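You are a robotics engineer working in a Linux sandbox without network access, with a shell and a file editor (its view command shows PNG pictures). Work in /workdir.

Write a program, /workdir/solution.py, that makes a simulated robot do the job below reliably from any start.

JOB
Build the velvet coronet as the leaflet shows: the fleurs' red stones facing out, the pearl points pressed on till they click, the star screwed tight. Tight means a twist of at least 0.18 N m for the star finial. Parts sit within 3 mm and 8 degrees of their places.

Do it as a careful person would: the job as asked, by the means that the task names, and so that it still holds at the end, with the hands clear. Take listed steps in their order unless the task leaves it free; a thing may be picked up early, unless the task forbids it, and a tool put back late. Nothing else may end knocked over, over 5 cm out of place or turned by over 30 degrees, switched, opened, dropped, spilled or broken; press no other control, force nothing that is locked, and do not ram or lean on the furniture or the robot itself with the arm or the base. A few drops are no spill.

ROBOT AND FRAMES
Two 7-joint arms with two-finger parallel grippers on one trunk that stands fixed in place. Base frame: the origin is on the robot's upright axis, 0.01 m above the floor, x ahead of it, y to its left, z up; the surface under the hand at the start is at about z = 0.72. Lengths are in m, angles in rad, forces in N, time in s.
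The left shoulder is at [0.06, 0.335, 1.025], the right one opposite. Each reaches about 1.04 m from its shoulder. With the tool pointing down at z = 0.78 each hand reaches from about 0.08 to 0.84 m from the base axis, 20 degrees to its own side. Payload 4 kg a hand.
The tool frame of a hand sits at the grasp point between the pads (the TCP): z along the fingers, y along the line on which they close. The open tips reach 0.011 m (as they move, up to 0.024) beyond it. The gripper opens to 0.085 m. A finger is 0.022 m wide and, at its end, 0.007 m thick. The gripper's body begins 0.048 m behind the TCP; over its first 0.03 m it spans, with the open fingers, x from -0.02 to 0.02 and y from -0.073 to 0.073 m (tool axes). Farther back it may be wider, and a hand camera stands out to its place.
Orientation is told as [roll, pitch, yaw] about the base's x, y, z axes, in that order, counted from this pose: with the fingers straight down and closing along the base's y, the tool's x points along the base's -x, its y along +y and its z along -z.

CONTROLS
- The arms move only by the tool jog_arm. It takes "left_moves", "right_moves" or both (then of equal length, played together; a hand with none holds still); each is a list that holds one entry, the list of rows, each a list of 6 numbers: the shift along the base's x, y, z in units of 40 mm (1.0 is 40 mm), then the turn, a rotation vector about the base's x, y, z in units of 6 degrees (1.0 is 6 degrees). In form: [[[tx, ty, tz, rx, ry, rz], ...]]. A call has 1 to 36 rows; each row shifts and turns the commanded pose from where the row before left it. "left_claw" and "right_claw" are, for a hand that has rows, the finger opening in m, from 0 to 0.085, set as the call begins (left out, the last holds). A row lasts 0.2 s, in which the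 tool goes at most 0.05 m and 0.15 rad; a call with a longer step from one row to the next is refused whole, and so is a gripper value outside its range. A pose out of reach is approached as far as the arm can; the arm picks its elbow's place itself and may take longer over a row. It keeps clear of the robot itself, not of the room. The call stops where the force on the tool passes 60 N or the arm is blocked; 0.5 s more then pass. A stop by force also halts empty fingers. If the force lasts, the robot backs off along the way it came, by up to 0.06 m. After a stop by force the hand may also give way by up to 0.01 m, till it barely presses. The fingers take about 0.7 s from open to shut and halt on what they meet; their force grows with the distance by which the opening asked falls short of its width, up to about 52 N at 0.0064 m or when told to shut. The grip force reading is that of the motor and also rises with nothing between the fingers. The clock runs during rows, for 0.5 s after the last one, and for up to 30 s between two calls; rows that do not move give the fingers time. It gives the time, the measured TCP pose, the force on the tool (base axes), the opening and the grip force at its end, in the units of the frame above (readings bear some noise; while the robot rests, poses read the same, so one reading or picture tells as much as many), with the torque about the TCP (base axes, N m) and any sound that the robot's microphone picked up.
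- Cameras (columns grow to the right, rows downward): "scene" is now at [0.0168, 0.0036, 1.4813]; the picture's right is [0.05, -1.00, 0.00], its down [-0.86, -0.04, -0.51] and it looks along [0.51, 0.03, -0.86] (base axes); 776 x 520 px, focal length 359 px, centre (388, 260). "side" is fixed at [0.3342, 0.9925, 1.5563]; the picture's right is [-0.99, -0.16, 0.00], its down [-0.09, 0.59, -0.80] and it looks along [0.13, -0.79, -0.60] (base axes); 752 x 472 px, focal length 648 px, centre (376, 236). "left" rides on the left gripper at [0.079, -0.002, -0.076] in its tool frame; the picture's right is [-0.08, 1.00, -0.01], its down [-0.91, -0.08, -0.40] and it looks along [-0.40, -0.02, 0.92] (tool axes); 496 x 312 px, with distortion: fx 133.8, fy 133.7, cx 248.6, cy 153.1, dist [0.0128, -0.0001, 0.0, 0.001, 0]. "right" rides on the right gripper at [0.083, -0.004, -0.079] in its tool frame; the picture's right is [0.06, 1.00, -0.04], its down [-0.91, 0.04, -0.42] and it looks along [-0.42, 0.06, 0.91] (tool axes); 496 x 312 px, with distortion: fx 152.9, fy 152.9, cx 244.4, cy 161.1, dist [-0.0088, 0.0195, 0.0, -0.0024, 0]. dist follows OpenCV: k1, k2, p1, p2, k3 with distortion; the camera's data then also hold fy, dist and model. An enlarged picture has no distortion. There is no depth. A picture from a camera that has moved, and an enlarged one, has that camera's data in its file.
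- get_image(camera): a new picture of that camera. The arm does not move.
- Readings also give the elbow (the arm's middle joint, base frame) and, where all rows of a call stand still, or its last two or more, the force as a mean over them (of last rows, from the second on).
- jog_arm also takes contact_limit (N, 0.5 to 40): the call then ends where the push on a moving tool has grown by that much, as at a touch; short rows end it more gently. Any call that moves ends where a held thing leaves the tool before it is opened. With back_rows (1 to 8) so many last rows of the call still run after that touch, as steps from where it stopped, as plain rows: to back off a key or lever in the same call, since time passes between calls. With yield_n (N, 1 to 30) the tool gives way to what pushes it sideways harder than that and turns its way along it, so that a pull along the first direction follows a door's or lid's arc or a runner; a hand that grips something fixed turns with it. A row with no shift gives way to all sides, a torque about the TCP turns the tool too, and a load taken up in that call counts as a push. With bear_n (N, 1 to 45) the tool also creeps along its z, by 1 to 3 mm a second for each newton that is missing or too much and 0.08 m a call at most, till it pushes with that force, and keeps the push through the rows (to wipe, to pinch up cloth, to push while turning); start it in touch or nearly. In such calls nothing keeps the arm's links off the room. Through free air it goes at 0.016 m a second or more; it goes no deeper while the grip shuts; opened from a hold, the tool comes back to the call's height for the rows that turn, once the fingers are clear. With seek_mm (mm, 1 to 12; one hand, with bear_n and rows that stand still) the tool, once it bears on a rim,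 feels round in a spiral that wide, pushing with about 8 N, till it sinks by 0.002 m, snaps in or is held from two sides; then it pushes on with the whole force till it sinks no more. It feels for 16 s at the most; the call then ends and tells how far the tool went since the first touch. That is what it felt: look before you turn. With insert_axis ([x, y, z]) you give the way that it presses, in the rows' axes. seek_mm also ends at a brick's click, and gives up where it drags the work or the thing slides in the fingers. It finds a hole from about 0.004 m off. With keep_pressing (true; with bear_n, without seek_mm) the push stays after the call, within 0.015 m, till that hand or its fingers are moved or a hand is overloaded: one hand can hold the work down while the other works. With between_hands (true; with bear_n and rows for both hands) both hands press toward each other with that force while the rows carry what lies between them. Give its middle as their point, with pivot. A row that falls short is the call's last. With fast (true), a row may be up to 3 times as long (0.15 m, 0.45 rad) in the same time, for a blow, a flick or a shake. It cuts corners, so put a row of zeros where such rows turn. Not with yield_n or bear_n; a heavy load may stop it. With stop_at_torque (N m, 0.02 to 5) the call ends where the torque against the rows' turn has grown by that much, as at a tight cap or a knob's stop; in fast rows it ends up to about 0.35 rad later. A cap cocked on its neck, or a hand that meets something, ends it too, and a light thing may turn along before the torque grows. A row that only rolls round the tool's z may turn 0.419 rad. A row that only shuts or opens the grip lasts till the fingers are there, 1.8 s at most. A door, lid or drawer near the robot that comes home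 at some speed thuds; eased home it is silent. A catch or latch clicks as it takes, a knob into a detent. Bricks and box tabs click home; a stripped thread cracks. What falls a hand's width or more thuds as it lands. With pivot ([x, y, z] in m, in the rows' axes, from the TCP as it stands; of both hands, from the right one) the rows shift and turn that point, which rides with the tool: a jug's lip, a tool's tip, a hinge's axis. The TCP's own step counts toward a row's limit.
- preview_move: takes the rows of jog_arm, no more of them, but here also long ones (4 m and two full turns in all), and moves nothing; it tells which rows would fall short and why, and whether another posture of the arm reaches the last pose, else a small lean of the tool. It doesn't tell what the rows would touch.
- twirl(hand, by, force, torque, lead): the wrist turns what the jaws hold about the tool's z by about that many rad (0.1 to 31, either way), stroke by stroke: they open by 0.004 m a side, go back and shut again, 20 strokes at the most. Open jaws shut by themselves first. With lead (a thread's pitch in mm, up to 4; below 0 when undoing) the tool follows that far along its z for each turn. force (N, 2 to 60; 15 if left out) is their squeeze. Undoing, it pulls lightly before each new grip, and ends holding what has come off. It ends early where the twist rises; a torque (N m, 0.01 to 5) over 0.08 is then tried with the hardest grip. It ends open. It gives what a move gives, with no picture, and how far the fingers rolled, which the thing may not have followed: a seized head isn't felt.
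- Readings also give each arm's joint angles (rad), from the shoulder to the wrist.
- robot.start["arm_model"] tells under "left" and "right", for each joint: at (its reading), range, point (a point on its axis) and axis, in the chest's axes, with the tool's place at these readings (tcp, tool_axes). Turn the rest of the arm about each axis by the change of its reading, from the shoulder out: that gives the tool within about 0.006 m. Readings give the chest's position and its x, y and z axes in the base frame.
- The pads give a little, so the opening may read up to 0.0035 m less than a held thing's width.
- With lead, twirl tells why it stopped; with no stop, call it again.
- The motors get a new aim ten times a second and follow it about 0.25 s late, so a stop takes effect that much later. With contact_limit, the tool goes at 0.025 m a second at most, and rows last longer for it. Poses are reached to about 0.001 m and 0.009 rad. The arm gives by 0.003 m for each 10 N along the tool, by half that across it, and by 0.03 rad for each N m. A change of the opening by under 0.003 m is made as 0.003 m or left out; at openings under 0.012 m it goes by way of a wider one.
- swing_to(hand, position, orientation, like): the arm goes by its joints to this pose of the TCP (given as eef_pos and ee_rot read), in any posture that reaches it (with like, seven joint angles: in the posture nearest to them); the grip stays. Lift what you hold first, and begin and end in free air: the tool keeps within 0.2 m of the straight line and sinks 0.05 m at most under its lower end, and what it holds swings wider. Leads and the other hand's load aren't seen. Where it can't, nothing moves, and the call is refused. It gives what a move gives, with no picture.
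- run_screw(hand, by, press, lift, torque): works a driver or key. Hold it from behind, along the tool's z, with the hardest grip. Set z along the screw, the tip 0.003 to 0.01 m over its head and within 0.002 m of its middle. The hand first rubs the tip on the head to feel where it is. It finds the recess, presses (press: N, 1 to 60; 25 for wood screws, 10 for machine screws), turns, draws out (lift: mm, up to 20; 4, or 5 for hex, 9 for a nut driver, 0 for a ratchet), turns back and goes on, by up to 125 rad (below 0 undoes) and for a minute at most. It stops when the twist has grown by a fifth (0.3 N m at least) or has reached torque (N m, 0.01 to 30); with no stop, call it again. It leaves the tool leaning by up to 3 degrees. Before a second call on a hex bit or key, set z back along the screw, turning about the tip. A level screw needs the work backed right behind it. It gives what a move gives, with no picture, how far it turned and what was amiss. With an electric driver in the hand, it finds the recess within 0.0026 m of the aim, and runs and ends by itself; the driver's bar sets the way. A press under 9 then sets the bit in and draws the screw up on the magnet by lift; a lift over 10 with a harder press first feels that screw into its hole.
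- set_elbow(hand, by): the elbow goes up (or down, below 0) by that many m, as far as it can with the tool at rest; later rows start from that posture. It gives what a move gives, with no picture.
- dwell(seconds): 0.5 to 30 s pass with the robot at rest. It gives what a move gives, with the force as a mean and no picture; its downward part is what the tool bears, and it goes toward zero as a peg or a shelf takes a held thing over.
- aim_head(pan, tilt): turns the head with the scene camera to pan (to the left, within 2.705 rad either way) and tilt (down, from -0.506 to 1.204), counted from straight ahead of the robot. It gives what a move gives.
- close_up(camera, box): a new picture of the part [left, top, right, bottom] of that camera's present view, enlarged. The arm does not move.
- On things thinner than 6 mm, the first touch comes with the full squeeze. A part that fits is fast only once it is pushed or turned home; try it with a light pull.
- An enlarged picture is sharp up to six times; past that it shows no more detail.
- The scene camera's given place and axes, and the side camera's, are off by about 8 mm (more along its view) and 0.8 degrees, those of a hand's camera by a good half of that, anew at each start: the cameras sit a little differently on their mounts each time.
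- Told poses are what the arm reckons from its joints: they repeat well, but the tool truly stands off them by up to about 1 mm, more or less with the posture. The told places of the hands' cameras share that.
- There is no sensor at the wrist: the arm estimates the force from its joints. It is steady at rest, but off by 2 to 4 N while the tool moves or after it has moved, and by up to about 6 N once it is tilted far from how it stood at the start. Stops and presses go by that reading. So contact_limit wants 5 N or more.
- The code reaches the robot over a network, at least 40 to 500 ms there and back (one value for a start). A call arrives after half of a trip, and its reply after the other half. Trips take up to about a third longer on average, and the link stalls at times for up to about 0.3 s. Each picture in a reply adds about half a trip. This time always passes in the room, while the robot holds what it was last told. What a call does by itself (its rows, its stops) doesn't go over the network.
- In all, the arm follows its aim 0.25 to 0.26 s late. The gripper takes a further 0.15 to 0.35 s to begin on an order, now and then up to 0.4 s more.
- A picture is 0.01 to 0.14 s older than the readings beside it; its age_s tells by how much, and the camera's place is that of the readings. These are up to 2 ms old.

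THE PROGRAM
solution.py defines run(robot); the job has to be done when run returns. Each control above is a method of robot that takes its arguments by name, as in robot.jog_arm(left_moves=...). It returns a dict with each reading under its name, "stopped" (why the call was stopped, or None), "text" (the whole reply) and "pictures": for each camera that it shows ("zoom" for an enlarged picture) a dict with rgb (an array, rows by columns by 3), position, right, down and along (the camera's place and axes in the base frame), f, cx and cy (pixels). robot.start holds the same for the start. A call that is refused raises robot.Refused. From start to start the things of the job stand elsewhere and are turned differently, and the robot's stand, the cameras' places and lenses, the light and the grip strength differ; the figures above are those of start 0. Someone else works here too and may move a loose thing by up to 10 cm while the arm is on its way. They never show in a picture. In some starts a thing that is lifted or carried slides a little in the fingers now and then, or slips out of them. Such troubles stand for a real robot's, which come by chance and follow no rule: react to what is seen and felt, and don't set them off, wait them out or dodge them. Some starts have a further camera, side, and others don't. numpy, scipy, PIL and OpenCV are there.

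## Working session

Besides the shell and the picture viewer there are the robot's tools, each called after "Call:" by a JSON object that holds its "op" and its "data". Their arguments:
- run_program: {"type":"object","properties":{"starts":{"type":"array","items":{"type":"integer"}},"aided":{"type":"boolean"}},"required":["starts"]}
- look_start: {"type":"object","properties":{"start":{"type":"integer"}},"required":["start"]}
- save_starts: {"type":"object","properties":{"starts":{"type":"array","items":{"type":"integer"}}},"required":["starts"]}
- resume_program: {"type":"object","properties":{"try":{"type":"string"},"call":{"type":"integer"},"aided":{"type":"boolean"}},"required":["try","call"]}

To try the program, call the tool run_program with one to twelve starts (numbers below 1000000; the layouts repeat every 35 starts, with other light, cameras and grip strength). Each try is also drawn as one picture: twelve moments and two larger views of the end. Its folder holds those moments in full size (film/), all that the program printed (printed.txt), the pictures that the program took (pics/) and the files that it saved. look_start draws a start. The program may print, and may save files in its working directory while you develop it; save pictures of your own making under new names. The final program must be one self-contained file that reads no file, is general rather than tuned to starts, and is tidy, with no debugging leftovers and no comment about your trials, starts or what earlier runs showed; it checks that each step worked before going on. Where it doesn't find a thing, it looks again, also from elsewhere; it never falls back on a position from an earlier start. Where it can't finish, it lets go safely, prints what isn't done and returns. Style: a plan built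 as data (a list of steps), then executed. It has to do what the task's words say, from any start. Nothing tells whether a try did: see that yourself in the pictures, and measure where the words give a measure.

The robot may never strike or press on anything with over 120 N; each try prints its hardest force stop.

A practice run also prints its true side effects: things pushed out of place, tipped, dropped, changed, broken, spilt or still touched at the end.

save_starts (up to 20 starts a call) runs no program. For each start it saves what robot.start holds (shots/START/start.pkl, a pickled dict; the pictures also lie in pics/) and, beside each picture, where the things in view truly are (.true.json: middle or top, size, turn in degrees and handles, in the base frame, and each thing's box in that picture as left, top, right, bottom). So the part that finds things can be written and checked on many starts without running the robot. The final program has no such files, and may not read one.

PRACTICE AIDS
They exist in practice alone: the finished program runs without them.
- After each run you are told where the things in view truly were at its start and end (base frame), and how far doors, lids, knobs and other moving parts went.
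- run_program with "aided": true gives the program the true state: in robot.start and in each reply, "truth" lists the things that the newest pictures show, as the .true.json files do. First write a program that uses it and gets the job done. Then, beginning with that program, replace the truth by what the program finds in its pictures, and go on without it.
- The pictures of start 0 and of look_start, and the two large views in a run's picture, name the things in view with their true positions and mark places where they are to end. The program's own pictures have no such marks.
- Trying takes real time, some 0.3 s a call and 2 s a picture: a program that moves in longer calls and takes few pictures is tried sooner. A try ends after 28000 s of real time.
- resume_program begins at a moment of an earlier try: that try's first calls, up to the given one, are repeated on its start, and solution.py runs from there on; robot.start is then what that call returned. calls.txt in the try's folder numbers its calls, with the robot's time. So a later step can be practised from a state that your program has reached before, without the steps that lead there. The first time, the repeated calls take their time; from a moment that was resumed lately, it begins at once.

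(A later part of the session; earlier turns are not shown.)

```bash
cd /workdir && cat src/a_geom.py src/b_vision.py
```

```text
"""Builds the velvet coronet with two arms.

Things are found by fitting the outlines of small solid models to enlarged
pictures. Poses are 4 x 4 matrices in metres. The board's frame has its origin
under the post, x to the robot's right and y away from it.
"""
import itertools
from dataclasses import dataclass
from functools import cached_property, lru_cache

import cv2
import numpy as np
from scipy import ndimage
from scipy.optimize import least_squares
from scipy.spatial import ConvexHull
from scipy.spatial.transform import Rotation

MM = 0.001
DEG = np.pi / 180
HANDS = ("left", "right")
OTHER = {"left": "right", "right": "left"}
SIDE = {"left": 1, "right": -1}


class Trouble(Exception):
    """A step has not worked this time."""


# ---------------------------------------------------------------- poses

def pose(position=(0, 0, 0), rotation=None):
    result = np.eye(4)
    result[:3, 3] = position
    if rotation is not None:
        result[:3, :3] = rotation
    return result


def shift(x=0.0, y=0.0, z=0.0):
    return pose((x, y, z))


def turn(x=0.0, y=0.0, z=0.0):
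    return nudge((0, 0, 0, x, y, z))


def nudge(six):
    """The pose of a shift and a rotation vector."""
    return pose(six[:3], cv2.Rodrigues(np.array(six[3:6], float))[0])


def inverse(frame):
    return np.linalg.inv(frame)


def apply(frame, points):
    return np.asarray(points) @ frame[:3, :3].T + frame[:3, 3]


def difference(start, goal):
    """Shift and rotation vector, in the base's axes, from start to goal."""
    spin = Rotation.from_matrix(goal[:3, :3] @ start[:3, :3].T).as_rotvec()
    return np.r_[goal[:3, 3] - start[:3, 3], spin]


def moved(frame, six):
    """The frame, shifted, and turned about its own origin, in the base's axes."""
    return pose(frame[:3, 3] + six[:3], nudge(six)[:3, :3] @ frame[:3, :3])


def length(vectors):
    return np.linalg.norm(vectors, axis=-1)


def unit(vectors):
    return vectors / (length(vectors)[..., None] + 1e-12)


def ramp(value, zero, one):
    return np.clip((value - zero) / (one - zero), 0, 1)


DOWN = turn(y=np.pi)


# ---------------------------------------------------------------- solids and outlines

class Solid:
    """A convex piece of a model, which is a list of these. One that is not edged only hides others."""

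    def __init__(self, points, paint, edged=True):
        self.points = np.asarray(points, float)
        self.paint = paint
        self.edged = edged
        self.centre = (self.points.min(0) + self.points.max(0)) / 2
        self.radius = length(self.points - self.centre).max()

    @cached_property
    def planes(self):
        return np.unique(ConvexHull(self.points).equations.round(7), axis=0)

    def entry(self, eye, rays):
        """How far each unit ray from the eye goes before it enters the solid."""
        result = np.full(len(rays), np.inf)
        towards = self.centre - eye
        near = np.flatnonzero(towards @ towards - (rays @ towards) ** 2 < self.radius ** 2)
        if len(near):
            slope = rays[near] @ self.planes[:, :3].T + 1e-12
            depth = -(self.planes[:, :3] @ eye + self.planes[:, 3]) / slope
            enter = np.where(slope < 0, depth, -np.inf).max(1)
            leave = np.where(slope > 0, depth, np.inf).min(1)
            result[near] = np.where((enter < leave) & (enter > 0), enter, np.inf)
        return result

    def rim(self, eye, step):
        """Even steps round the silhouette: the two corners of each and the share between them."""
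        rays = self.points - eye
        ahead = unit(self.centre - eye)
        right = unit(np.cross(ahead, (0.36, 0.48, 0.8)))
        flat = rays @ np.c_[right, np.cross(ahead, right)] / (rays @ ahead)[:, None]
        flat *= length(self.centre - eye) / step
        first = cv2.convexHull(flat.astype(np.float32), returnPoints=False)[:, 0]
        second = np.roll(first, -1)
        sides = length(flat[second] - flat[first]) + 1e-9
        ends = np.cumsum(sides)
        count = max(int(ends[-1]), 6)
        along = (np.arange(count) + 0.5) * ends[-1] / count
        side = np.searchsorted(ends, along)
        return first[side], second[side], 1 - (ends[side] - along) / sides[side]


@dataclass
class Outline:
    """Points on the visible edges of a model, with their directions and the paint inside."""
    points: np.ndarray
    tangents: np.ndarray
    paints: np.ndarray

    def part(self, keep):
        return Outline(self.points[keep], self.tangents[keep], self.paints[keep])


def outline(model, eye, step):
    """The edges between different paints, seen from an eye in the model's frame."""
    points, tangents, owners = [], [], []
    for index, solid in enumerate(model):
        if not solid.edged:
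            continue
        first, second, share = solid.rim(eye, step)
        side = solid.points[second] - solid.points[first]
        points.append(solid.points[first] + side * share[:, None])
        tangents.append(unit(side))
        owners.append(np.full(len(share), index))
    points, tangents, owners = map(np.concatenate, (points, tangents, owners))
    paints = np.array([solid.paint for solid in model])[owners]
    beside = points + 0.15 * MM * unit(np.cross(tangents, points - eye))
    rays, depth = unit(beside - eye), length(beside - eye)
    seen = np.ones(len(points), bool)
    for index, solid in enumerate(model):
        test = np.flatnonzero(seen & (owners != index))
        limit = np.where(paints[test] == solid.paint, np.inf, depth[test])
        seen[test] = solid.entry(eye, rays[test]) >= limit
    return Outline(points, tangents, paints).part(seen)


# ---------------------------------------------------------------- pictures

def likeness(paint, rgb):
    """How well colours match a paint, from 0 to 1."""
    r, g, b = np.moveaxis(np.asarray(rgb, np.float32) + 6, -1, 0)
    low, high = np.minimum(np.minimum(r, g), b), np.maximum(np.maximum(r, g), b)
    if paint in ("gold", "wood"):
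        return np.maximum(ramp(np.minimum(r, 1.3 * g) / b, 1.05, 1.6), 0.6 * ramp(np.minimum(r, g), 235, 255))
    if paint in ("white", "fur"):
        return ramp(low / high, 0.55, 0.72) * ramp(low, 50, 100)
    if paint == "steel":
        return ramp(low / high, 0.5, 0.75)
    if paint == "blue":
        return ramp(b / np.maximum(r, g), 1.25, 1.6)
    if paint == "red":
        return ramp(r / g, 1.7, 2.4) * ramp(b / g, 0.45, 0.7)
    if paint == "velvet":
        return ramp(r / g, 1.0, 1.3) * ramp(b / g, 0.7, 0.85)
    if paint == "felt":
        return ramp(np.minimum(g, 1.15 * b) / r, 1.1, 1.25) * ramp(b / g, 1.6, 1.4)
    return np.ones(r.shape, np.float32)


def contrast(change, level):
    """Strength of a colour change; a change of hue counts more than one of shade."""
    relative = change / (level + 0.5 * level.mean(-1, keepdims=True) + 20)
    return 2 * relative - relative.mean(-1, keepdims=True)


def pieced(pictures):
    """Joins equally enlarged pictures that a camera took from one place."""
    middles = np.array([(picture["cx"], picture["cy"]) for picture in pictures])
    middle = middles.max(0)
    shape = pictures[0]["rgb"].shape[:2]
    size = tuple(int(side) for side in np.ptp(middles, axis=0) + shape[::-1])
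    weight = np.outer(*(np.minimum(np.arange(1, side + 1), np.arange(side, 0, -1)) for side in shape))[..., None]
    total = sum(cv2.warpAffine(np.dstack([picture["rgb"] * weight, weight]).astype(np.float32),
                               np.c_[np.eye(2), middle - own], size) for picture, own in zip(pictures, middles))
    return {**pictures[0], "rgb": total[..., :3] / (total[..., 3:] + 1e-6), "cx": middle[0], "cy": middle[1]}


class View:
    """A picture with its camera's pose, and the solids (in the base frame) that may hide things."""

    def __init__(self, picture, blinds=()):
        self.rgb = np.asarray(picture["rgb"], np.float32)
        self.f = picture["f"]
        self.middle = np.array([picture["cx"], picture["cy"]]) - 0.5
        axes = np.array([picture["right"], picture["down"], picture["along"]]).T
        self.told = pose(picture["position"], Rotation.from_matrix(axes).as_matrix())
        self.pose = self.told
        self.blinds = list(blinds)

    def pixels(self, local):
        return local[..., :2] / np.maximum(local[..., 2:], 1e-3) * self.f + self.middle

    def project(self, points):
        return self.pixels(apply(inverse(self.pose), points))

    def on_level(self, pixels, z):
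        """The points at height z that these pixels show."""
        flat = (np.atleast_2d(pixels) - self.middle) / self.f
        rays = np.c_[flat, np.ones(len(flat))] @ self.pose[:3, :3].T
        return self.pose[:3, 3] + rays * ((z - self.pose[2, 3]) / rays[:, 2:])

    def grain(self, point):
        """The size of a pixel at a point."""
        return length(point - self.pose[:3, 3]) / self.f

    def sample(self, pixels):
        return cv2.remap(self.rgb, pixels.astype(np.float32), None, cv2.INTER_LINEAR,
                         borderMode=cv2.BORDER_REPLICATE)

    def shows(self, points):
        pixels = self.project(points)
        seen = np.all((pixels > 2) & (pixels < np.array(self.rgb.shape[1::-1]) - 3), axis=1)
        eye = self.pose[:3, 3]
        rays, depth = unit(points - eye), length(points - eye)
        for solid in self.blinds:
            seen &= solid.entry(eye, rays) > depth
        return seen


class Edges:
    """The edges that a picture shows along the normals of a model's outline."""

    def __init__(self, model, view, local, reach, spacing=3.0):
        eye = inverse(local)[:3, 3]
        centre = np.mean([solid.centre for solid in model], axis=0)
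        self.view = view
        self.grain = length(eye - centre) / view.f
        whole = outline(model, eye, spacing * self.grain)
        self.line = whole.part(view.shows(apply(view.pose @ local, whole.points)))
        self.share = len(self.line.points) / max(len(whole.points), 1)
        self.origin = view.pixels(apply(local, self.line.points))
        along = unit(view.pixels(apply(local, self.line.points + 1e-5 * self.line.tangents)) - self.origin)
        self.normal = along[:, ::-1] * (1, -1)
        span = int(min(reach / self.grain, 60)) + 6
        steps = np.arange(-span, span + 1.0)
        self.offset = np.zeros((len(along), len(steps) - 6))
        self.quality = self.offset.copy()
        if len(along):
            self.scan(steps, along)

    def scan(self, steps, along):
        lines = self.origin[:, None] + steps[:, None] * self.normal[:, None]
        before, on, after = (self.view.sample(lines + side * along[:, None]) for side in (-1, 0, 1))
        profile = ndimage.gaussian_filter1d((before + on + after) / 3, 0.6, axis=1)
        change = np.gradient(profile, axis=1) * 2
        steep = length(change)
        inner, peak, outer = steep[:, 2:-4], steep[:, 3:-3], steep[:, 4:-2]
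        crest = (peak > inner) & (peak >= outer)
        self.offset = steps[3:-3] + np.where(crest, (outer - inner) / (4 * peak - 2 * inner - 2 * outer + 1e-6), 0)
        strength = length(contrast(change, profile))[:, 3:-3]
        square = peak ** 2 / (peak ** 2 + 3 * length(after - before)[:, 3:-3] ** 2 + 1e-6)
        match = np.ones_like(peak)
        for paint in np.unique(self.line.paints):
            rows = self.line.paints == paint
            like = likeness(paint, profile[rows])
            match[rows] = (0.15 + 0.85 * like[:, :-6]) * (1 - 0.45 * like[:, 6:])
        self.quality = crest * square * match * strength ** 2 / (strength ** 2 + 0.12 ** 2)

    def travel(self, local):
        """How far the outline's points go along their normals with the model at another pose."""
        return ((self.view.pixels(apply(local, self.line.points)) - self.origin) * self.normal).sum(1)

    def pull(self, travel, blur):
        """For each point, the way to the edges near it, and how much that counts."""
        gap = self.offset - travel[:, None]
        weight = self.quality ** 2 * np.exp(-0.5 * (gap / blur) ** 2)
        total = weight.sum(1)
        return (weight * gap).sum(1) / (total + 1e-9), total / (total + 0.1)

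    def support(self, local, blur=1.2):
        gap = self.offset - self.travel(local)[:, None]
        return (self.quality * np.exp(-0.5 * (gap / max(blur, 0.35 * MM / self.grain)) ** 2)).max(1)


@dataclass
class Fit:
    values: np.ndarray
    spread: np.ndarray
    scores: list
    shares: list

    @property
    def score(self):
        return np.dot(self.scores, self.shares) / (np.sum(self.shares) + 1e-9)


def fit(terms, doubt, reach, start=None, spacing=3.0):
    """Finds the values that lay outlines on the edges in pictures.

    A term is a model, a view and a function from the values to the model's pose
    in that camera. doubt is how far each value may be from zero, and reach how
    far the outlines may be off at first.
    """
    doubt = np.asarray(doubt, float)
    values = np.zeros(len(doubt)) if start is None else np.array(start, float)
    probes = np.eye(len(doubt)) * 1e-5
    rounds = max(2, int(np.log2(reach / (0.25 * MM))) + 1)
    for width in reach * 0.5 ** np.arange(rounds):
        linear = []
        for model, view, place in terms:
            edges = Edges(model, view, place(values), 1.3 * width, spacing)
            linear.append((edges, np.stack([edges.travel(place(values + probe)) for probe in probes], 1) / 1e-5))
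        step = np.zeros(len(doubt))
        for share in np.geomspace(0.6, 0.3, 6):
            stiffness, force = np.diag(doubt ** -2), -(values + step) / doubt ** 2
            for edges, slopes in linear:
                blur = max(share * width / edges.grain, 1.0)
                gap, weight = edges.pull(slopes @ step, blur)
                weighted = slopes.T * weight / (1 + 0.1 * blur ** 2)
                stiffness += weighted @ slopes
                force += weighted @ gap
            step += np.linalg.solve(stiffness, force)
        values += step
    supports = [edges.support(place(values)) for (edges, _), (_, _, place) in zip(linear, terms)]
    return Fit(values, np.sqrt(np.diag(np.linalg.inv(stiffness))),
               [support.sum() / max(len(support), 1) for support in supports],
               [edges.share for edges, _ in linear])


def paintwork(model, view, frame):
    """For each of the model's paints in sight, how well the picture's colours match it."""
    eye = apply(inverse(frame), view.pose[:3, 3])
    targets = np.concatenate([solid.centre + share * (solid.points[::len(solid.points) // 12 + 1] - solid.centre)
                              for solid in model for share in (0.4, 0.75)])
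    rays = unit(targets[view.shows(apply(frame, targets))] - eye)
    paints = np.array([solid.paint for solid in model])[np.argmin([solid.entry(eye, rays) for solid in model], 0)]
    if not len(rays):
        return []
    colours = view.sample(view.project(apply(frame, eye + rays))[None])[0]
    return [likeness(paint, colours[paints == paint]).mean()
            for paint in set(paints) - {"hole"} if (paints == paint).sum() >= 5]


class Chart:
    """A view drawn on the x-y plane of a frame, on which outlines are slid about to find things."""
    DIRECTIONS = 16

    def __init__(self, view, frame, low, high, cell):
        self.view, self.frame, self.low, self.cell = view, frame, np.asarray(low, float), cell
        self.eye = apply(inverse(frame), view.pose[:3, 3])
        xs, ys = np.meshgrid(np.arange(low[0], high[0], cell), np.arange(low[1], high[1], cell))
        spots = apply(frame, np.dstack([xs, ys, 0 * xs]))
        blur = max(0.4 * cell / view.grain(spots.mean((0, 1))), 0.3)
        self.rgb = cv2.remap(cv2.GaussianBlur(view.rgb, (0, 0), blur), view.project(spots).astype(np.float32), None,
                             cv2.INTER_LINEAR, borderMode=cv2.BORDER_REPLICATE)
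        smooth = cv2.GaussianBlur(self.rgb, (0, 0), 0.7)
        dx, dy = (contrast(cv2.Sobel(smooth, -1, *order) / 4, smooth) for order in ((1, 0), (0, 1)))
        self.tensor = (dx * dx).sum(2), (dx * dy).sum(2), (dy * dy).sum(2)
        self.open = np.ones(xs.shape, np.uint8)
        self.layers = {}

    def cells(self, points):
        """Where points, given in the chart's frame, appear on it."""
        flat = self.eye[:2] + (points - self.eye)[..., :2] * self.eye[2] / (self.eye[2] - points[..., 2:])
        return np.rint((flat - self.low) / self.cell).astype(np.int32)

    def cover(self, model, frame):
        """Leaves out of the search what a known thing accounts for."""
        for solid in model:
            corners = self.cells(apply(inverse(self.frame) @ frame, solid.points))
            cv2.fillConvexPoly(self.open, cv2.convexHull(corners), 0)
        self.layers = {}

    def layer(self, paint):
        """For each outward direction, how strongly the paint has such an edge near each cell."""
        if paint not in self.layers:
            xx, xy, yy = self.tensor
            like = likeness(paint, self.rgb) * self.open
            self.layers[paint] = np.zeros((self.DIRECTIONS, *like.shape), np.uint8)
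            for index in range(self.DIRECTIONS):
                x, y = (float(part) for part in turn(z=2 * np.pi * index / self.DIRECTIONS)[:2, 0])
                across = x * x * xx + 2 * x * y * xy + y * y * yy
                edge = across ** 2 / ((across + 0.12 ** 2) * (3 * (xx + yy) - 2 * across + 1e-6))
                inside, outside = (np.roll(like, (round(way * y), round(way * x)), (0, 1)) for way in (2, -2))
                match = (0.1 * self.open + 0.9 * inside) * (1 - 0.45 * outside)
                spread = (85 * edge * match).astype(np.uint8)
                for shape in (cv2.MORPH_RECT, cv2.MORPH_CROSS, cv2.MORPH_RECT):
                    spread = cv2.dilate(spread, cv2.getStructuringElement(shape, (3, 3)))
                    self.layers[paint][index] += spread
        return self.layers[paint]

    def slide(self, line, local, reach, count=1):
        """The best scores and poses of an outline that is slid about the pose local in the chart's frame."""
        points, tangents = apply(local, line.points), line.tangents @ local[:3, :3].T
        out = np.cross(tangents, points - self.eye)
        directions = np.rint(np.arctan2(out[:, 1], out[:, 0]) * self.DIRECTIONS / (2 * np.pi)).astype(int)
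        enlarged = self.eye[2] / (self.eye[2] - points[:, 2].mean())
        half = int(reach * enlarged / self.cell) + 1
        side = 2 * half + 1
        corners = self.cells(points) - half
        within = np.all((corners >= 0) & (corners + side <= self.open.shape[::-1]), axis=1)
        total = np.zeros((side, side), np.uint16)
        for paint in np.unique(line.paints):
            rows = within & (line.paints == paint)
            windows = np.lib.stride_tricks.sliding_window_view(self.layer(paint), (side, side), (1, 2))
            total += windows[directions[rows], corners[rows, 1], corners[rows, 0]].sum(0, dtype=np.uint16)
        found = []
        for _ in range(count):
            _, best, _, spot = cv2.minMaxLoc(total)
            way = (np.array(spot) - half) * self.cell / enlarged
            found.append((best / 255 / len(points), self.frame @ shift(*way) @ local))
            cv2.circle(total, spot, int(12 * MM / self.cell), 0, -1)
        return found
```

```bash
cd /workdir && cat src/c_models.py src/d_rig.py
```

```text
# ---------------------------------------------------------------- models, in mm at the nominal size

RIM = 70.94
FELT = (311.8, 141.5)
BOARD_THICKNESS = 8.5
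BAND_FLOOR = 19.2


def lathe(profile, paint, sides=32):
    """A convex solid of revolution about z from (radius, height) pairs."""
    angles = np.arange(sides) * 2 * np.pi / sides
    return Solid([(r * np.cos(a), r * np.sin(a), z) for r, z in profile for a in angles], paint)


def disc(radius, bottom, top, paint):
    return lathe([(radius, bottom), (radius, top)], paint)


def ball(radius, height, paint, sides=24):
    angles = np.linspace(-1.45, 1.45, sides // 2)
    return lathe(zip(radius * np.cos(angles), height + radius * np.sin(angles)), paint, sides)


def block(xs, ys, zs, paint):
    return Solid(list(itertools.product(xs, ys, zs)), paint)


def placed(frame, model):
    return [Solid(apply(frame, solid.points), solid.paint, solid.edged) for solid in model]


def plain(model):
    return [Solid(solid.points, solid.paint, False) for solid in model]


def scaled(factor):
    return np.diag([factor, factor, factor, 1.0])


def around(model, count, first=0.0):
    return [solid for i in range(count) for solid in placed(turn(z=first + 2 * np.pi * i / count), model)]


def ring(profile, paint, count=24):
    """A ring with a convex cross-section, as overlapping sectors."""
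    sag = np.cos(np.pi / count)
    middle = np.mean([r for r, _ in profile])
    points = [(r * np.cos(a), r * np.sin(a), z)
              for r, z in ((r * 3 / (1 + 2 * sag) if r < middle else r, z) for r, z in profile)
              for a in np.linspace(-np.pi / count, np.pi / count, 4)]
    return around([Solid(points, paint)], count)


def plate(corners, half, paint):
    """A convex plate in the x-z plane."""
    return Solid([(x, y, z) for x, z in corners for y in (-half, half)], paint)


def both_sides(corners):
    return [(side * x, z) for x, z in corners for side in (-1, 1)]


def hole(radius, height):
    return disc(radius, height - 0.02, height + 0.02, "hole")


def band_model():
    guides = [Solid([(x, side * y, z) for x in (54.3, 66) for y, z in ((7.4, 32), (8.1, 32), (10.9, 37), (11.5, 36.5))],
                    "gold") for side in (-1, 1)]
    walls = [block((54.3, 67), (7.4 * side, 8.1 * side), (19, 32.5), "gold") for side in (-1, 1)]
    socket = [block((65.1, 76.7), (-9.07, 9.07), (37.4, 40.4), "gold"),
              *guides, *plain([block((65.1, 76.7), (-9.07, 9.07), (19, 38.4), "gold"), *walls])]
    pin = [disc(6.07, 40.8, 42, "gold"), *plain([disc(4.7, 19, 41, "gold")]),
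           lathe([(2.25, 42), (2.25, 48.6), (1.25, 49.8)], "steel", 16)]
    return [*ring([(67.77, 39.65), (68.25, 40), (74.3, 40), (74.77, 39.65), (71.3, 39)], "gold"),
            *plain(ring([(68.5, 15), (68.5, 39.6), (73, 39.6), (73, 15)], "gold")),
            lathe([(81.1, 3.2), (83.3, 5), (84.7, 7.9), (85.1, 10.7), (84.7, 13.4), (83.7, 15.8)], "fur", 96),
            *around(socket, 4), *around(placed(shift(RIM), pin), 4, np.pi / 4),
            lathe([(3.74, 19), (3.74, 139.3), (2.8, 140.3)], "steel"),
            lathe([(2.8, 139.3), (2.8, 147.1), (1.8, 148.1)], "steel")]


def felt_model():
    return [block((-FELT[0], FELT[0]), (-FELT[1], FELT[1]), (-0.3, 0), "felt")]


def stands_model():
    """The wooden stands and pegs on the board."""
    rows = (-102, -34, 34, 102)
    stands = [(145, y) for y in rows] + list(itertools.product((-271, -153), (38, 99)))
    pegs = [(203, y) for y in rows] + [(265, y) for y in (-80, 0, 80)]
    return ([block((x - 7.5, x + 7.5), (y - 11, y + 11), (0, 15), "wood") for x, y in stands]
            + [block((x - 2.5, x + 2.5), (y - 2.5, y + 2.5), (0, 7), "wood") for x, y in pegs])


def leaflet_model():
    return [Solid([(x, y + back, z) for x in (-210, 210) for y, z in ((0, 0), (186, 265)) for back in (0, 2)], "white")]


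def fleur_model():
    lobe = [(5.57, 34.9), (10.68, 39.88), (15.86, 39.31), (19.25, 33.15), (17.7, 25.68), (12.94, 23.07), (4.47, 26.8),
            (3, 31)]
    return [plate(both_sides([(0, 59.37), (6.28, 51.84), (8.33, 44.2), (6, 35), (4.5, 27)]), 1.9, "gold"),
            plate(both_sides([(4.7, 18), (4.7, 33)]), 1.9, "gold"),
            plate(both_sides([(9.1, 14.4), (9.1, 18), (4.7, 20.8)]), 1.9, "gold"),
            plate(both_sides([(6.2, 0), (6.2, 14.7)]), 1.6, "gold"),
            *around([plate(lobe, 1.9, "gold")], 2),
            *placed(shift(z=30.2) @ turn(x=-np.pi / 2), [lathe([(5.27, 3.38), (3, 5.52)], "red", 12)])]


def pearl_model():
    return [ball(6.82, 26.6, "white"), lathe([(5.89, 0), (5.89, 10.3), (2.85, 19.9)], "gold"), hole(3, 0)]


def dome_model():
    return [lathe([(48, 0), (49.64, 5.79), (52.1, 21.9), (47.87, 39.04), (39, 47.96), (20, 52)], "velvet"),
            disc(8.46, 54, 73.8, "gold"), lathe([(11.06, 54), (8.46, 56.5)], "gold"), hole(4.36, 73.8)]


def arch_model(paint, rise, beads, bead_paint):
    spine = np.array([(59.2, -rise), (59.2, 41.5 - rise), (57.2, 55), (50, 70.9), (37.75, 81.3), (24.8, 81.3),
                      (9, 75.9)]) + (0, rise)
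    half = [placed(shift(x), [ball(2.4, z, bead_paint, 12)])[0] for x, z in beads]
    for lower, upper in zip(spine, spine[1:]):
        along = unit(upper - lower)
        out, upper = along[::-1] * (1.85, -1.85), upper + 0.4 * along
        half.append(plate([lower + out, lower - out, upper + out, upper - out], 6.6, paint))
    return [*around(half, 2), disc(11.86, 73.7 + rise, 79.3 + rise, paint), hole(4.4, 73.7 + rise),
            hole(4.4, 79.3 + rise)]


def silver_arch_model():
    beads = [(27.6, 83.4), (36.9, 83.3), (44.5, 78.5), (51.5, 72.5), (55.4, 64.6), (59, 56.4)]
    return arch_model("steel", 0, beads, "blue")


def gold_arch_model():
    beads = [(24.6, 89.4), (34, 89.3), (42.3, 86.4), (49.4, 80.5), (54.7, 73), (58.3, 64.7)]
    return arch_model("gold", 5.7, beads, "white")


def collar_model():
    return [lathe([(9, 0), (15.14, 3), (15.14, 6.6), (9, 9.6)], "gold"), hole(4.26, 0), hole(4.26, 9.6)]


def orb_model():
    half = [(15.43, 0), (14.54, 5.5), (11.48, 10.5), (8.88, 13.3)]
    return [lathe([(r, 13.3 + side * z) for r, z in half for side in (-1, 1)], "blue"),
            disc(16.09, 11.9, 14.7, "gold"), hole(4.36, 0), hole(4.36, 26.6)]


def star_model():
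    point = plate([(0, -2), (0, 16.28), *both_sides([(4.48, 6.17)])], 2.64, "gold")
    return [*(placed(shift(z=20.6) @ turn(y=i * 72 * DEG), [point])[0] for i in range(5)),
            lathe([(7.41, 0), (7.41, 11.7), (5.5, 16)], "gold"), hole(3.2, 0)]


# ---------------------------------------------------------------- the robot

ROW = np.array([0.04] * 3 + [6 * DEG] * 3)
UPPER_ARM, FOREARM, WRIST = 0.4208, 0.3143, 0.3095
WIDE_OPEN = 0.085


def shoulder(hand):
    return np.array([0.06, 0.33 * SIDE[hand], 1.025])


def tip(opening):
    """How far the fingertips reach beyond the tool's centre point."""
    return np.sqrt((57.15 * MM) ** 2 - (opening / 2 - 5.5 * MM) ** 2) - 33 * MM


def hand_boxes(wide, narrow):
    """Boxes in the tool's frame that hold the hand at any opening between these two."""
    inner, outer, end = narrow / 2 / MM, wide / 2 / MM, tip(narrow) / MM
    finger = [(11, inner, outer + 7.5, end - 37.5, end), (7.5, inner, outer + 16, end - 12, end - 4),
              (7.5, inner, outer + 20, end - 24, end - 12), (12, inner, outer + 25, end - 38, end - 24)]
    finger += [(20, inner + 5 - 0.4 * inner * i, min(outer + 33 + 10 * i, 74), end - 50 - 12 * i, end - 38 - 12 * i)
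               for i in range(3)]
    body = [(-20, 20, min(outer + 64, 74), -80, -48), (-39, 39, 39, -125, -78), (-47, 47, 47, -350, -125),
            (-65, -37, 20, -125, -85), (60, 104, 24, -125, -72), (35, 78, 48, -170, -125)]
    boxes = [((-x, side * near, back), (x, side * far, front)) for x, near, far, back, front in finger for side in (-1, 1)]
    boxes += [((low, -y, back), (high, y, front)) for low, high, y, back, front in body]
    return np.sort(boxes, axis=1) * MM


def posture(hand, tools):
    """The arm's stretch, the wrist's bend and the wrist's roll that these tool poses call for."""
    way = tools[..., :3, 3] - WRIST * tools[..., :3, 2] - shoulder(hand)
    stretch, ahead = length(way), unit(way)
    out = unit(np.cross((0, 0, SIDE[hand]), ahead))
    bulge = np.cos(25 * DEG) * np.cross(ahead, out) * SIDE[hand] + np.sin(25 * DEG) * out
    along = np.clip((stretch ** 2 + FOREARM ** 2 - UPPER_ARM ** 2) / (2 * stretch * FOREARM), -1, 1)[..., None]
    forearm = np.einsum("...i,...ij->...j", along * ahead - np.sqrt(1 - along ** 2) * bulge, tools[..., :3, :3])
    return stretch, np.arccos(forearm[..., 2]), -SIDE[hand] * np.arctan2(forearm[..., 1], forearm[..., 0])


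class Arm:
    def __init__(self, rig, hand):
        self.rig, self.hand = rig, hand
        self.offset = np.zeros(3)
        self.aim = self.pose
        self.load = None

    def reading(self, name):
        return np.array(self.rig.readings[f"{self.hand}_{name}"], float)

    @property
    def pose(self):
        rotation = Rotation.from_euler("xyz", self.reading("ee_rot")).as_matrix()
        return pose(self.reading("eef_pos") + self.offset, rotation) @ DOWN

    @property
    def opening(self):
        return float(self.reading("opening"))

    @property
    def other(self):
        return self.rig.arms[OTHER[self.hand]]

    @property
    def camera(self):
        return self.rig.cameras[self.hand]

    def solids(self):
        boxes = hand_boxes(self.opening, self.opening) + [[-0.5 * MM], [0.5 * MM]]
        joints = [apply(self.pose, (0, 0, -WRIST)), self.reading("elbow"), shoulder(self.hand)]
        joint = ball(0.05, 0, "robot", 8).points
        return (placed(self.pose, [block(*box.T, "robot") for box in boxes])
                + [Solid(np.r_[joint + near, joint + far], "robot") for near, far in zip(joints, joints[1:])])

    def follow(self, path, opening=None, **options):
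        """Takes the tool through these poses, one a row, and tells whether something stopped it."""
        if opening is not None:
            options[f"{self.hand}_claw"] = float(min(opening, WIDE_OPEN))
        for first in range(0, len(path), 36):
            poses = path[first:first + 36]
            rows = [(difference(start, goal) / ROW).tolist() for start, goal in zip([self.aim, *poses], poses)]
            reply = self.rig.call("jog_arm", **{f"{self.hand}_moves": [rows]}, **options)
            miss = difference(poses[-1], self.pose)
            short = length(miss[:3]) > 4 * MM or length(miss[3:]) > 3 * DEG
            settled = reply["stopped"] or short or "bear_n" in options or "out of reach" in reply["text"]
            self.aim = self.pose if settled else moved(poses[-1], 0.3 * miss)
            if reply["stopped"]:
                return True
            if short and "bear_n" not in options:
                raise Trouble(f"the {self.hand} hand has not reached its goal")
        return False

    def slide(self, goal, step=0.012, opening=None, **options):
        """Takes the tool straight to a pose near by, and tells whether something stopped it."""
        way = difference(self.aim, goal)
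        count = int(max(length(way[:3]) / step, length(way[3:]) / 0.1)) + 1
        return self.follow([moved(self.aim, way * (i + 1) / count) for i in range(count)], opening, **options)

    def set_opening(self, opening):
        self.follow([self.aim], opening)


class Camera:
    def __init__(self, rig, name, picture):
        self.rig, self.name = rig, name
        self.arm = rig.arms.get(name)
        self.whole = View(picture)
        self.mount = inverse(self.arm.pose) @ self.whole.told if self.arm else self.whole.told
        self.correction = np.eye(4)

    @property
    def pose(self):
        return (self.arm.pose if self.arm else np.eye(4)) @ self.mount @ self.correction

    def look(self, points, tiles=(1, 1)):
        """An enlarged view of these points, pieced together from so many pictures across and down."""
        size, tiles = np.array(self.whole.rgb.shape[1::-1]), np.array(tiles)
        pixels = np.clip(self.whole.pixels(apply(inverse(self.pose), points)), 0, size)
        low, high = pixels.min(0), pixels.max(0)
        box = np.minimum(np.ceil(size * max(*((high - low) / tiles + 2) / size, 1 / 6)), size)
        tiles = np.clip(np.ceil((high - low - 2) / (box - 2)), 1, tiles).astype(int)
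        first = np.rint((low + high - (box - 2) * tiles) / 2 - 1)
        corners = [np.clip(first + (box - 2) * index, 0, size - box) for index in np.ndindex(*tiles)]
        replies = [self.rig.call("close_up", camera=self.name, box=[int(edge) for edge in (*corner, *corner + box)])
                   for corner in corners]
        view = View(pieced([reply["pictures"]["zoom"] for reply in replies]),
                    [solid for arm in self.rig.arms.values() for solid in arm.solids()])
        return self.corrected(view)

    def corrected(self, view):
        view.pose = pose(self.arm.offset if self.arm else 0) @ view.told @ self.correction
        return view


class Rig:
    """The robot with its latest readings and the sounds that it has heard."""

    def __init__(self, robot):
        self.robot = robot
        self.readings = dict(robot.start)
        self.sounds = []
        self.arms = {hand: Arm(self, hand) for hand in HANDS}
        self.cameras = {name: Camera(self, name, robot.start["pictures"][name]) for name in ("scene", *HANDS)}

    def call(self, control, **arguments):
        try:
            reply = getattr(self.robot, control)(**arguments)
        except self.robot.Refused as refusal:
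            raise Trouble(f"{control} was refused: {refusal}") from refusal
        self.readings.update(reply)
        if reply.get("heard"):
            self.sounds.append(str(reply["heard"]))
        return reply
```

```bash
cd /workdir && cat src/e_parts.py src/f_bench.py src/g_motion.py
```

```text
# ---------------------------------------------------------------- the kinds of parts and how to hold them

ROUND = 24
FROM_TOP = DOWN
FROM_SIDE = turn(y=np.pi / 2)
FROM_FACE = turn(z=np.pi / 2) @ FROM_SIDE


@dataclass
class Hold:
    """A family of grips at a point of a part, in mm and degrees.

    One with the use "fit" can put the part in its place, one with "pass" leaves
    room for the other hand to take it, and one with "shift" can only move it to
    a better spot. The tool may be twisted about its own axis, pitched about the
    line on which it closes, set aside, and reach so far past the point.
    """
    use: str
    point: tuple
    width: float
    approach: np.ndarray
    pasts: tuple
    pitch: int = 45
    asides: tuple = (0,)
    twist: float = 0
    cost: float = 0


@dataclass
class Grip:
    """A pose of the tool in a part's frame."""
    use: str
    frame: np.ndarray
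    width: float
    cost: float


def surface(model, step):
    """Points about a step apart on the surfaces of a model."""
    points = []
    for solid in model:
        for a, b, c in solid.points[ConvexHull(solid.points).simplices]:
            u, v = np.meshgrid(*(np.linspace(0, 1, int(1.5 * length(corner - a) / step) + 2) for corner in (b, c)))
            points.append(a + np.c_[u[u + v <= 1], v[u + v <= 1]] @ [b - a, c - a])
    points = np.concatenate([solid.points for solid in model] + points)
    return points[np.unique(np.rint(points / step), axis=0, return_index=True)[1]]


class Kind:
    """A kind of thing, in metres at its true size, with its frame halfway up its axis.

    It looks the same folds times in a turn about that axis. rests are the turns
    (in degrees about x and y) in which it is mostly found, falls the other ones
    in which it can lie.
    """

    def __init__(self, name, model, size, folds=1, rests=((0, 0),), falls=(), holds=(), reversible=False,
                 centred=True, grain=2.5):
        heights = np.concatenate([solid.points[:, 2] for solid in model])
        self.half = heights.max() / 2 * size * MM if centred else 0
        self.to_frame = shift(z=-self.half) @ scaled(size * MM)
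        self.name, self.size, self.folds, self.reversible, self.grain = name, size, folds, reversible, grain * MM
        self.model = placed(self.to_frame, model)
        self.corners = np.concatenate([solid.points for solid in self.model])
        self.radius = length(self.corners).max()
        self.twins = [turn(z=2 * np.pi * i / folds) for i in range(folds)]
        self.rests, self.falls = self.lying(rests), self.lying(falls)
        self.grips = [grip for hold in holds for grip in self.grips_of(hold)]
        self.outlines = {}

    @cached_property
    def cloud(self):
        return surface(self.model, self.grain)

    def lying(self, turns):
        """Poses on a level floor, with every yaw that makes a difference."""
        poses = []
        for x, y in turns:
            rest = turn(x * DEG, y * DEG)
            corners = apply(rest, self.corners)
            upright = x == y == 0
            span = 2 * np.pi / (self.folds if upright else 1)
            count = 1 if upright and self.folds == ROUND else int(span * length(corners[:, :2]).max() / (4 * MM)) + 1
            poses += [shift(z=-corners[:, 2].min()) @ turn(z=span * i / count) @ rest for i in range(count)]
        return poses

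    def grips_of(self, hold):
        width = hold.width * self.size * MM
        if hold.approach is FROM_SIDE:
            spins = [(turn(z=spin * DEG), abs(spin) / 30) for spin in (-20, -10, 0, 10, 20)]
        else:
            spins = [(twin, 0) for twin in (self.twins if self.folds > 1 else [np.eye(4), turn(z=np.pi)])]
        flips = (0,) if hold.approach is FROM_TOP and not any(hold.point[:2]) else (0, np.pi)
        for (spin, cost), pitch, past, aside, flip in itertools.product(
                spins, range(-hold.pitch, hold.pitch + 1, 15), hold.pasts, hold.asides, flips):
            frame = (spin @ pose(apply(self.to_frame, hold.point)) @ hold.approach @ turn(z=hold.twist * DEG)
                     @ turn(y=pitch * DEG) @ shift(x=aside * MM, z=past * MM - tip(width)) @ turn(z=flip))
            yield Grip(hold.use, frame, width,
                       hold.cost + cost + 0.4 * hold.pasts.index(past) + 0.08 * abs(aside - hold.asides[0]))

    def outline(self, eye):
        """A rough outline as seen from about that place."""
        key = (*np.rint(6 * unit(eye)), np.rint(2 * np.log(length(eye))))
        if key not in self.outlines:
            self.outlines[key] = outline(self.model, eye, self.radius / 10)
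        return self.outlines[key]

    def standard(self, frame):
        """Of the poses that look the same, the one with z upward and, if round, x downward."""
        if self.reversible and frame[2, 2] < 0:
            frame = frame @ DOWN
        if self.folds == ROUND:
            frame = frame @ turn(z=np.arctan2(-frame[2, 1], -frame[2, 0]))
        return frame


def catalogue(size):
    edges = (0, 4, -4, 7.5, -7.5)
    fleur = [Hold("fit", (0, 0, 48), 4.4, FROM_TOP, (8, 5)),
             Hold("pass", (0, 0, 16.2), 18.2, FROM_FACE, (3, 1.3), 15, (6, 0)),
             Hold("shift", (0, 0, 31), 38.5, FROM_FACE, (3, 1.3), asides=edges),
             Hold("shift", (0, 0, 29.7), 59.4, FROM_FACE, (3, 1.3), asides=edges, twist=90, cost=1)]
    pearl = [Hold("fit", (0, 0, 26.6), 13.6, FROM_TOP, (8,)),
             Hold("pass", (0, 0, 7), 11.8, FROM_SIDE, (3.5, 2.5), 30, (5.5, 4)),
             Hold("shift", (0, 0, 26.6), 13.6, FROM_SIDE, (4, 3), asides=edges),
             Hold("shift", (0, 0, 6), 11.8, FROM_SIDE, (3.5, 2), asides=(0, 7.5, -4), cost=0.3),
             Hold("shift", (0, 0, 16.7), 33.4, FROM_SIDE, (4, 3), asides=edges, twist=90, cost=0.6),
             *(Hold("shift", (0, 0, 26.6), 13.6, FROM_SIDE, (4, 3), asides=(-7.5,), twist=twist, cost=1)
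               for twist in (-40, -20, 20, 40))]
    star = [Hold("fit", (0, 0, 26), 5.4, FROM_TOP, (8,), 15),
            Hold("pass", (0, 0, 7.4), 19.2, FROM_FACE, (4, 2.5), 30, (6,)),
            *(Hold("shift", (5 * np.sin(twist * DEG), 0, 20.6 + 5 * np.cos(twist * DEG)), 31, FROM_FACE, (3, 1.5),
                   asides=edges, twist=twist, cost=abs(twist) / 200) for twist in (-144, -72, 0, 72, 144)),
            Hold("shift", (0, 0, 18.4), 36.9, FROM_FACE, (3, 1.5), asides=edges, twist=90, cost=0.3)]
    dome = [Hold("fit", (0, 0, 68), 16.9, FROM_TOP, (5,))]
    collar = [Hold("fit", (0, 0, 4.8), 30.3, FROM_TOP, (3.3, 2), asides=edges),
              Hold("pass", (0, 0, 4.8), 30.3, FROM_SIDE, (4,), 30, (6,))]
    orb = [Hold("fit", (0, 0, 13.3), 31, FROM_TOP, (7, 4), asides=edges),
           Hold("pass", (0, 0, 13.3), 31, FROM_SIDE, (4,), 45, (7,))]

    def arch(name, model, rise):
        holds = [Hold("fit", (31, 0, 81.3 + rise), 13.2, FROM_TOP, (7,)),
                 Hold("pass", (59.2, 0, 35), 3.7, FROM_FACE, (4,), 15)]
        return Kind(name, model, size, 2, falls=((86, 0),), holds=holds)

    kinds = [Kind("dome", dome_model(), size, ROUND, falls=((0, 25), (0, 90), (0, 150)), holds=dome, grain=4),
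             arch("silver arch", silver_arch_model(), 0),
             arch("gold arch", gold_arch_model(), 5.7),
             Kind("orb", orb_model(), size, ROUND, falls=((0, 35), (0, 70), (0, 90)), holds=orb, reversible=True),
             Kind("fleur", fleur_model(), size, falls=((90, 0), (-83, 0), (-97, 0)), holds=fleur),
             Kind("pearl point", pearl_model(), size, ROUND, ((0, 0), (0, 88)), ((0, 65), (0, 115)), pearl),
             Kind("star", star_model(), size, 2, ((0, 0), (100, 0), (82, 0)), ((120, 0), (60, 0)), star),
             Kind("collar", collar_model(), size, ROUND, ((0, 0), (0, 32)), ((0, 60), (0, 90)), collar, True)]
    return {kind.name: kind for kind in kinds}


# ---------------------------------------------------------------- what stands where

FAR = 0.04
BOX_CORNERS = np.array(list(itertools.product((0, 1), repeat=3)))


class Thing:
    """A thing whose pose is kept in the frame of what carries it: an arm, the band, or else the base."""

    def __init__(self, kind, frame=None):
        self.kind, self.local, self.carrier = kind, frame, None

    @property
    def known(self):
        return self.local is not None

    @property
    def pose(self):
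        return self.carrier.pose @ self.local if self.carrier else self.local

    @property
    def position(self):
        return self.pose[:3, 3]

    def put(self, frame, carrier=None):
        self.local, self.carrier = inverse(carrier.pose) @ frame if carrier else frame, carrier

    def surroundings(self, margin):
        """The corners of a box round the thing."""
        span = np.array([self.kind.corners.min(0) - margin, self.kind.corners.max(0) + margin])
        return apply(self.pose, span[BOX_CORNERS, range(3)])


def gap(boxes, points):
    """The least distance, along any axis, from boxes to points; below zero for a point inside."""
    near = points[np.all((points > boxes[:, 0].min(0) - FAR) & (points < boxes[:, 1].max(0) + FAR), axis=1)]
    outside = np.full((len(boxes), len(near)), -np.inf)
    for middle, half, along in zip(boxes.mean(1).T, np.ptp(boxes, axis=1).T / 2, near.T):
        np.maximum(outside, abs(along - middle[:, None]) - half[:, None], out=outside)
    return outside.min(initial=FAR)


@lru_cache(maxsize=None)
def hand_cloud(millimetres):
    return surface([block(*box.T, "robot") for box in hand_boxes(millimetres * MM, millimetres * MM)], 7 * MM)


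class Bench:
    """The band, the board, the parts and the furniture round them."""

    def __init__(self, band, board, size, names=()):
        self.size, self.mm = size, size * MM
        self.band = Thing(Kind("band", band_model(), size, 4, centred=False, grain=4), band)
        self.board = Thing(Kind("board", felt_model(), size, 2, centred=False), board)
        self.stands = Kind("stands", stands_model(), size, centred=False, grain=3)
        corners = np.array([(1, 1), (1, -1), (-1, -1), (-1, 1), (1, 1)]) * FELT * self.mm
        edge = np.concatenate([np.linspace(a, b, int(length(b - a) / (3 * MM))) for a, b in zip(corners, corners[1:])])
        self.board_cloud = np.r_[self.stands.cloud, np.c_[edge, np.zeros(len(edge))]]
        self.leaflet, self.table_edge, self.furniture = None, None, np.zeros((0, 3))
        kinds = catalogue(size) if names else {}
        self.parts = [Thing(kind) for kind in kinds.values() for name in names if name == kind.name]

    def furnish(self, leaflet, table_edge):
        """Takes note of the leaflet and of the rack that stands beyond the table's right edge."""
        self.leaflet, self.table_edge = leaflet, table_edge
        rack = block((table_edge + 0.015, table_edge + 0.05), (0.085, 0.5), (-0.02, 0.24), "rack")
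        self.furniture = np.r_[apply(self.board.pose, surface([rack], 8 * MM)),
                               apply(leaflet.pose @ shift(y=-5 * MM), leaflet.kind.cloud)]

    def loose(self, name=None):
        return [part for part in self.parts if not part.carrier and name in (None, part.kind.name)]

    def level(self, points):
        """The height of the table, the felt or the band's floor under each point."""
        on_felt = np.all(abs(apply(inverse(self.board.pose), points)[..., :2]) < np.multiply(FELT, self.mm), axis=-1)
        in_band = length((points - self.band.position)[..., :2]) < RIM * self.mm
        return self.board.position[2] + self.mm * np.where(in_band, BAND_FLOOR, np.where(on_felt, 0, -BOARD_THICKNESS))

    def obstacles(self, arm, but=None):
        """Points on all that this arm's hand has to keep off."""
        things = [self.band] + [part for part in self.parts if part.known and part not in (but, arm.load)]
        return np.concatenate([apply(thing.pose, thing.kind.cloud) for thing in things]
                              + [apply(self.board.pose, self.board_cloud), self.furniture])

    def headroom(self, boxes, tool):
        """How high the boxes stay above what is under them."""
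        corners = apply(tool, boxes[:, BOX_CORNERS, range(3)])
        return (corners[..., 2] - self.level(corners)).min()

    def clearance(self, boxes, tool, obstacles):
        return min(gap(boxes, apply(inverse(tool), obstacles)), self.headroom(boxes, tool))


# ---------------------------------------------------------------- getting about

PARKING_JOINTS = [-0.8, 0.3, -0.8, 1.6, 0.2, 1.5, 1.2]


def parking(hand, yaw):
    return shift(0.38, 0.42 * SIDE[hand], 1.08) @ turn(z=yaw) @ DOWN


def state_of(tool):
    """A tool's position, its tilt about x and y, and its yaw."""
    tilt = unit(np.cross((0, 0, -1), tool[:3, 2])) * np.arccos(np.clip(-tool[2, 2], -1, 1))
    level = turn(*-tilt) @ tool @ DOWN
    return np.r_[tool[:3, 3], tilt[:2], np.arctan2(level[1, 0], level[0, 0])]


def tool_at(state):
    return pose(state[:3]) @ turn(state[3], state[4]) @ turn(z=state[5]) @ DOWN


def strain(hand, tools):
    """How awkward these tool poses are for an arm; infinite out of its reach."""
    stretch, bend, roll = posture(hand, tools)
    tilt = np.arccos(np.clip(-tools[..., 2, 2], -1, 1))
    cost = (tilt / 0.5 + 2 * ramp(stretch, 0.68, 0.72) + ramp(stretch, 0.38, 0.28) + ramp(bend, 0.6, 0.35)
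            + 1.5 * ramp(abs(roll - 0.15), 2.2, 2.85))
    possible = ((stretch < 0.72) & (stretch > 0.28) & (bend > 0.35) & (bend < 1.9) & (abs(roll - 0.15) < 2.85)
                & (tilt < 56 * DEG))
    return np.where(possible, cost, np.inf)


class Mover:
    """Takes the hands from place to place, clear of all that is known."""

    def __init__(self, rig, bench):
        self.rig, self.bench = rig, bench

    @staticmethod
    def boxes(arm, opening):
        boxes = hand_boxes(max(opening, arm.opening), min(opening, arm.opening))
        load = placed(arm.load.local, arm.load.kind.model) if arm.load else []
        return np.array([*boxes, *((solid.points.min(0), solid.points.max(0)) for solid in load)])

    def obstacles(self, arm):
        other = apply(arm.other.pose, hand_cloud(5 * int(arm.other.opening / (5 * MM) + 1)))
        return np.r_[self.bench.obstacles(arm), other]

    @staticmethod
    def rolls(arm, states):
        """The wrist's roll along a way that starts where the arm is."""
        rolls = np.unwrap(posture(arm.hand, np.array([tool_at(state) for state in states]))[2])
        return rolls + 2 * np.pi * np.rint((arm.reading("joint angles")[6] - rolls[0]) / (2 * np.pi))

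    def routes(self, arm, goal):
        """Ways to the goal as lists of states, the short and low ones first."""
        start, end = state_of(arm.aim), state_of(goal)
        end[5] += SIDE[arm.hand] * 2 * np.pi * np.rint(self.rolls(arm, np.linspace(start, end, 30))[-1] / (2 * np.pi))
        hubs = apply(self.bench.board.pose, [(x, y, 0) for x in (-0.21, 0, 0.21) for y in (-0.12, 0)])
        lowest = min(start[2], end[2])
        routes = [[start, end]]
        for height in np.arange(lowest, max(lowest, self.bench.board.position[2] + 0.32) + 0.015, 0.015):
            up, over = (np.r_[state[:2], max(state[2], height), state[3:]] for state in (start, end))
            routes.append([start, up, over, end])
            routes += [[start, up, np.r_[x, y, height, 0, 0, start[5]], np.r_[x, y, height, 0, 0, end[5]], over, end]
                       for x, y, _ in hubs]
        return sorted(routes, key=lambda route: length(np.diff(route, axis=0)[:, :3]).sum() + 0.01 * len(route))

    def within_reach(self, arm, route):
        states = np.concatenate([np.linspace(a, b, 8) for a, b in zip(route, route[1:])])
        stretch, bend, _ = posture(arm.hand, np.array([tool_at(state) for state in states]))
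        twist = abs(self.rolls(arm, states) - 0.15)
        return all(values.max() <= max(limit, values[0] + 0.001)
                   for values, limit in ((stretch, 0.724), (-stretch, -0.25), (-bend, -0.25), (twist, 3.0)))

    def is_free(self, start, end, boxes, obstacles, margin):
        sweep = length(end[:3] - start[:3]) + 0.2 * length(end[3:5] - start[3:5]) + 0.11 * abs(end[5] - start[5])
        done = 0
        while done < sweep:
            spare = self.bench.clearance(boxes, tool_at(start + (end - start) * done / sweep), obstacles) - margin
            if spare < 0:
                return False
            done += spare + max(0.7 * margin, 3 * MM)
        return True

    def route(self, arm, goal, opening):
        """The best way that keeps a margin, which is smaller only while leaving or nearing a tight spot."""
        boxes, obstacles = self.boxes(arm, opening), self.obstacles(arm)
        first, last = (self.bench.clearance(boxes, tool, obstacles) - 2 * MM for tool in (arm.aim, goal))
        routes = self.routes(arm, goal)

        @lru_cache(maxsize=None)
        def free(start, end, margin):
            return self.is_free(np.array(start), np.array(end), boxes, obstacles, margin)

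        for margin in (12 * MM, 5 * MM):
            for route in routes:
                margins = [margin] * (len(route) - 1)
                if len(route) > 2:
                    margins[0], margins[-1] = min(margin, first), min(margin, last)
                if (all(free(tuple(a), tuple(b), least) for a, b, least in zip(route, route[1:], margins))
                        and self.within_reach(arm, route)):
                    return route
        raise Trouble(f"the {arm.hand} hand has no free way")

    def travel(self, arm, goal, opening=None):
        route = self.route(arm, goal, arm.opening if opening is None else opening)
        path = []
        for start, end in zip(route, route[1:]):
            way = end - start
            count = np.ceil(max(length(way[:3]) / 0.035, (length(way[3:5]) + abs(way[5])) / 0.145))
            if count:
                path += [tool_at(start + way * min(row / count, 1)) for row in np.arange(1, count + 2)]
        if arm.follow(path or [goal], opening):
            raise Trouble(f"the {arm.hand} hand was stopped on its way")

    def park(self, arm):
        spots = np.array([parking(arm.hand, yaw * DEG) for yaw in range(0, 360, 30)])
        if length(arm.pose[:3, 3] - spots[0, :3, 3]) > 0.01:
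            turning = abs(posture(arm.hand, spots)[2] - arm.reading("joint angles")[6])
            self.travel(arm, spots[np.argmin(3 * strain(arm.hand, spots) + turning)])

    def lookouts(self, arm, point, distance):
        """Tool poses in free air from which the hand's camera sees a point past the fingers, easy ones first."""
        tilts = [(0, 0)] + [(0.4 * np.cos(a), 0.4 * np.sin(a)) for a in np.arange(8) * np.pi / 4]
        backs = [pose(-arm.camera.mount[:3, 3] - distance * unit(np.array([-0.1, side, 1]))) for side in (-0.45, 0.45)]
        tools = np.array([tool_at(np.r_[point, tilt, yaw * DEG]) @ back
                          for tilt in tilts for yaw in range(0, 360, 45) for back in backs])
        costs = strain(arm.hand, tools)
        boxes, obstacles = self.boxes(arm, WIDE_OPEN), self.obstacles(arm)
        return [tools[index] for index in np.argsort(costs)
                if costs[index] < 2.2 and self.bench.clearance(boxes, tools[index], obstacles) > 0.03]
```

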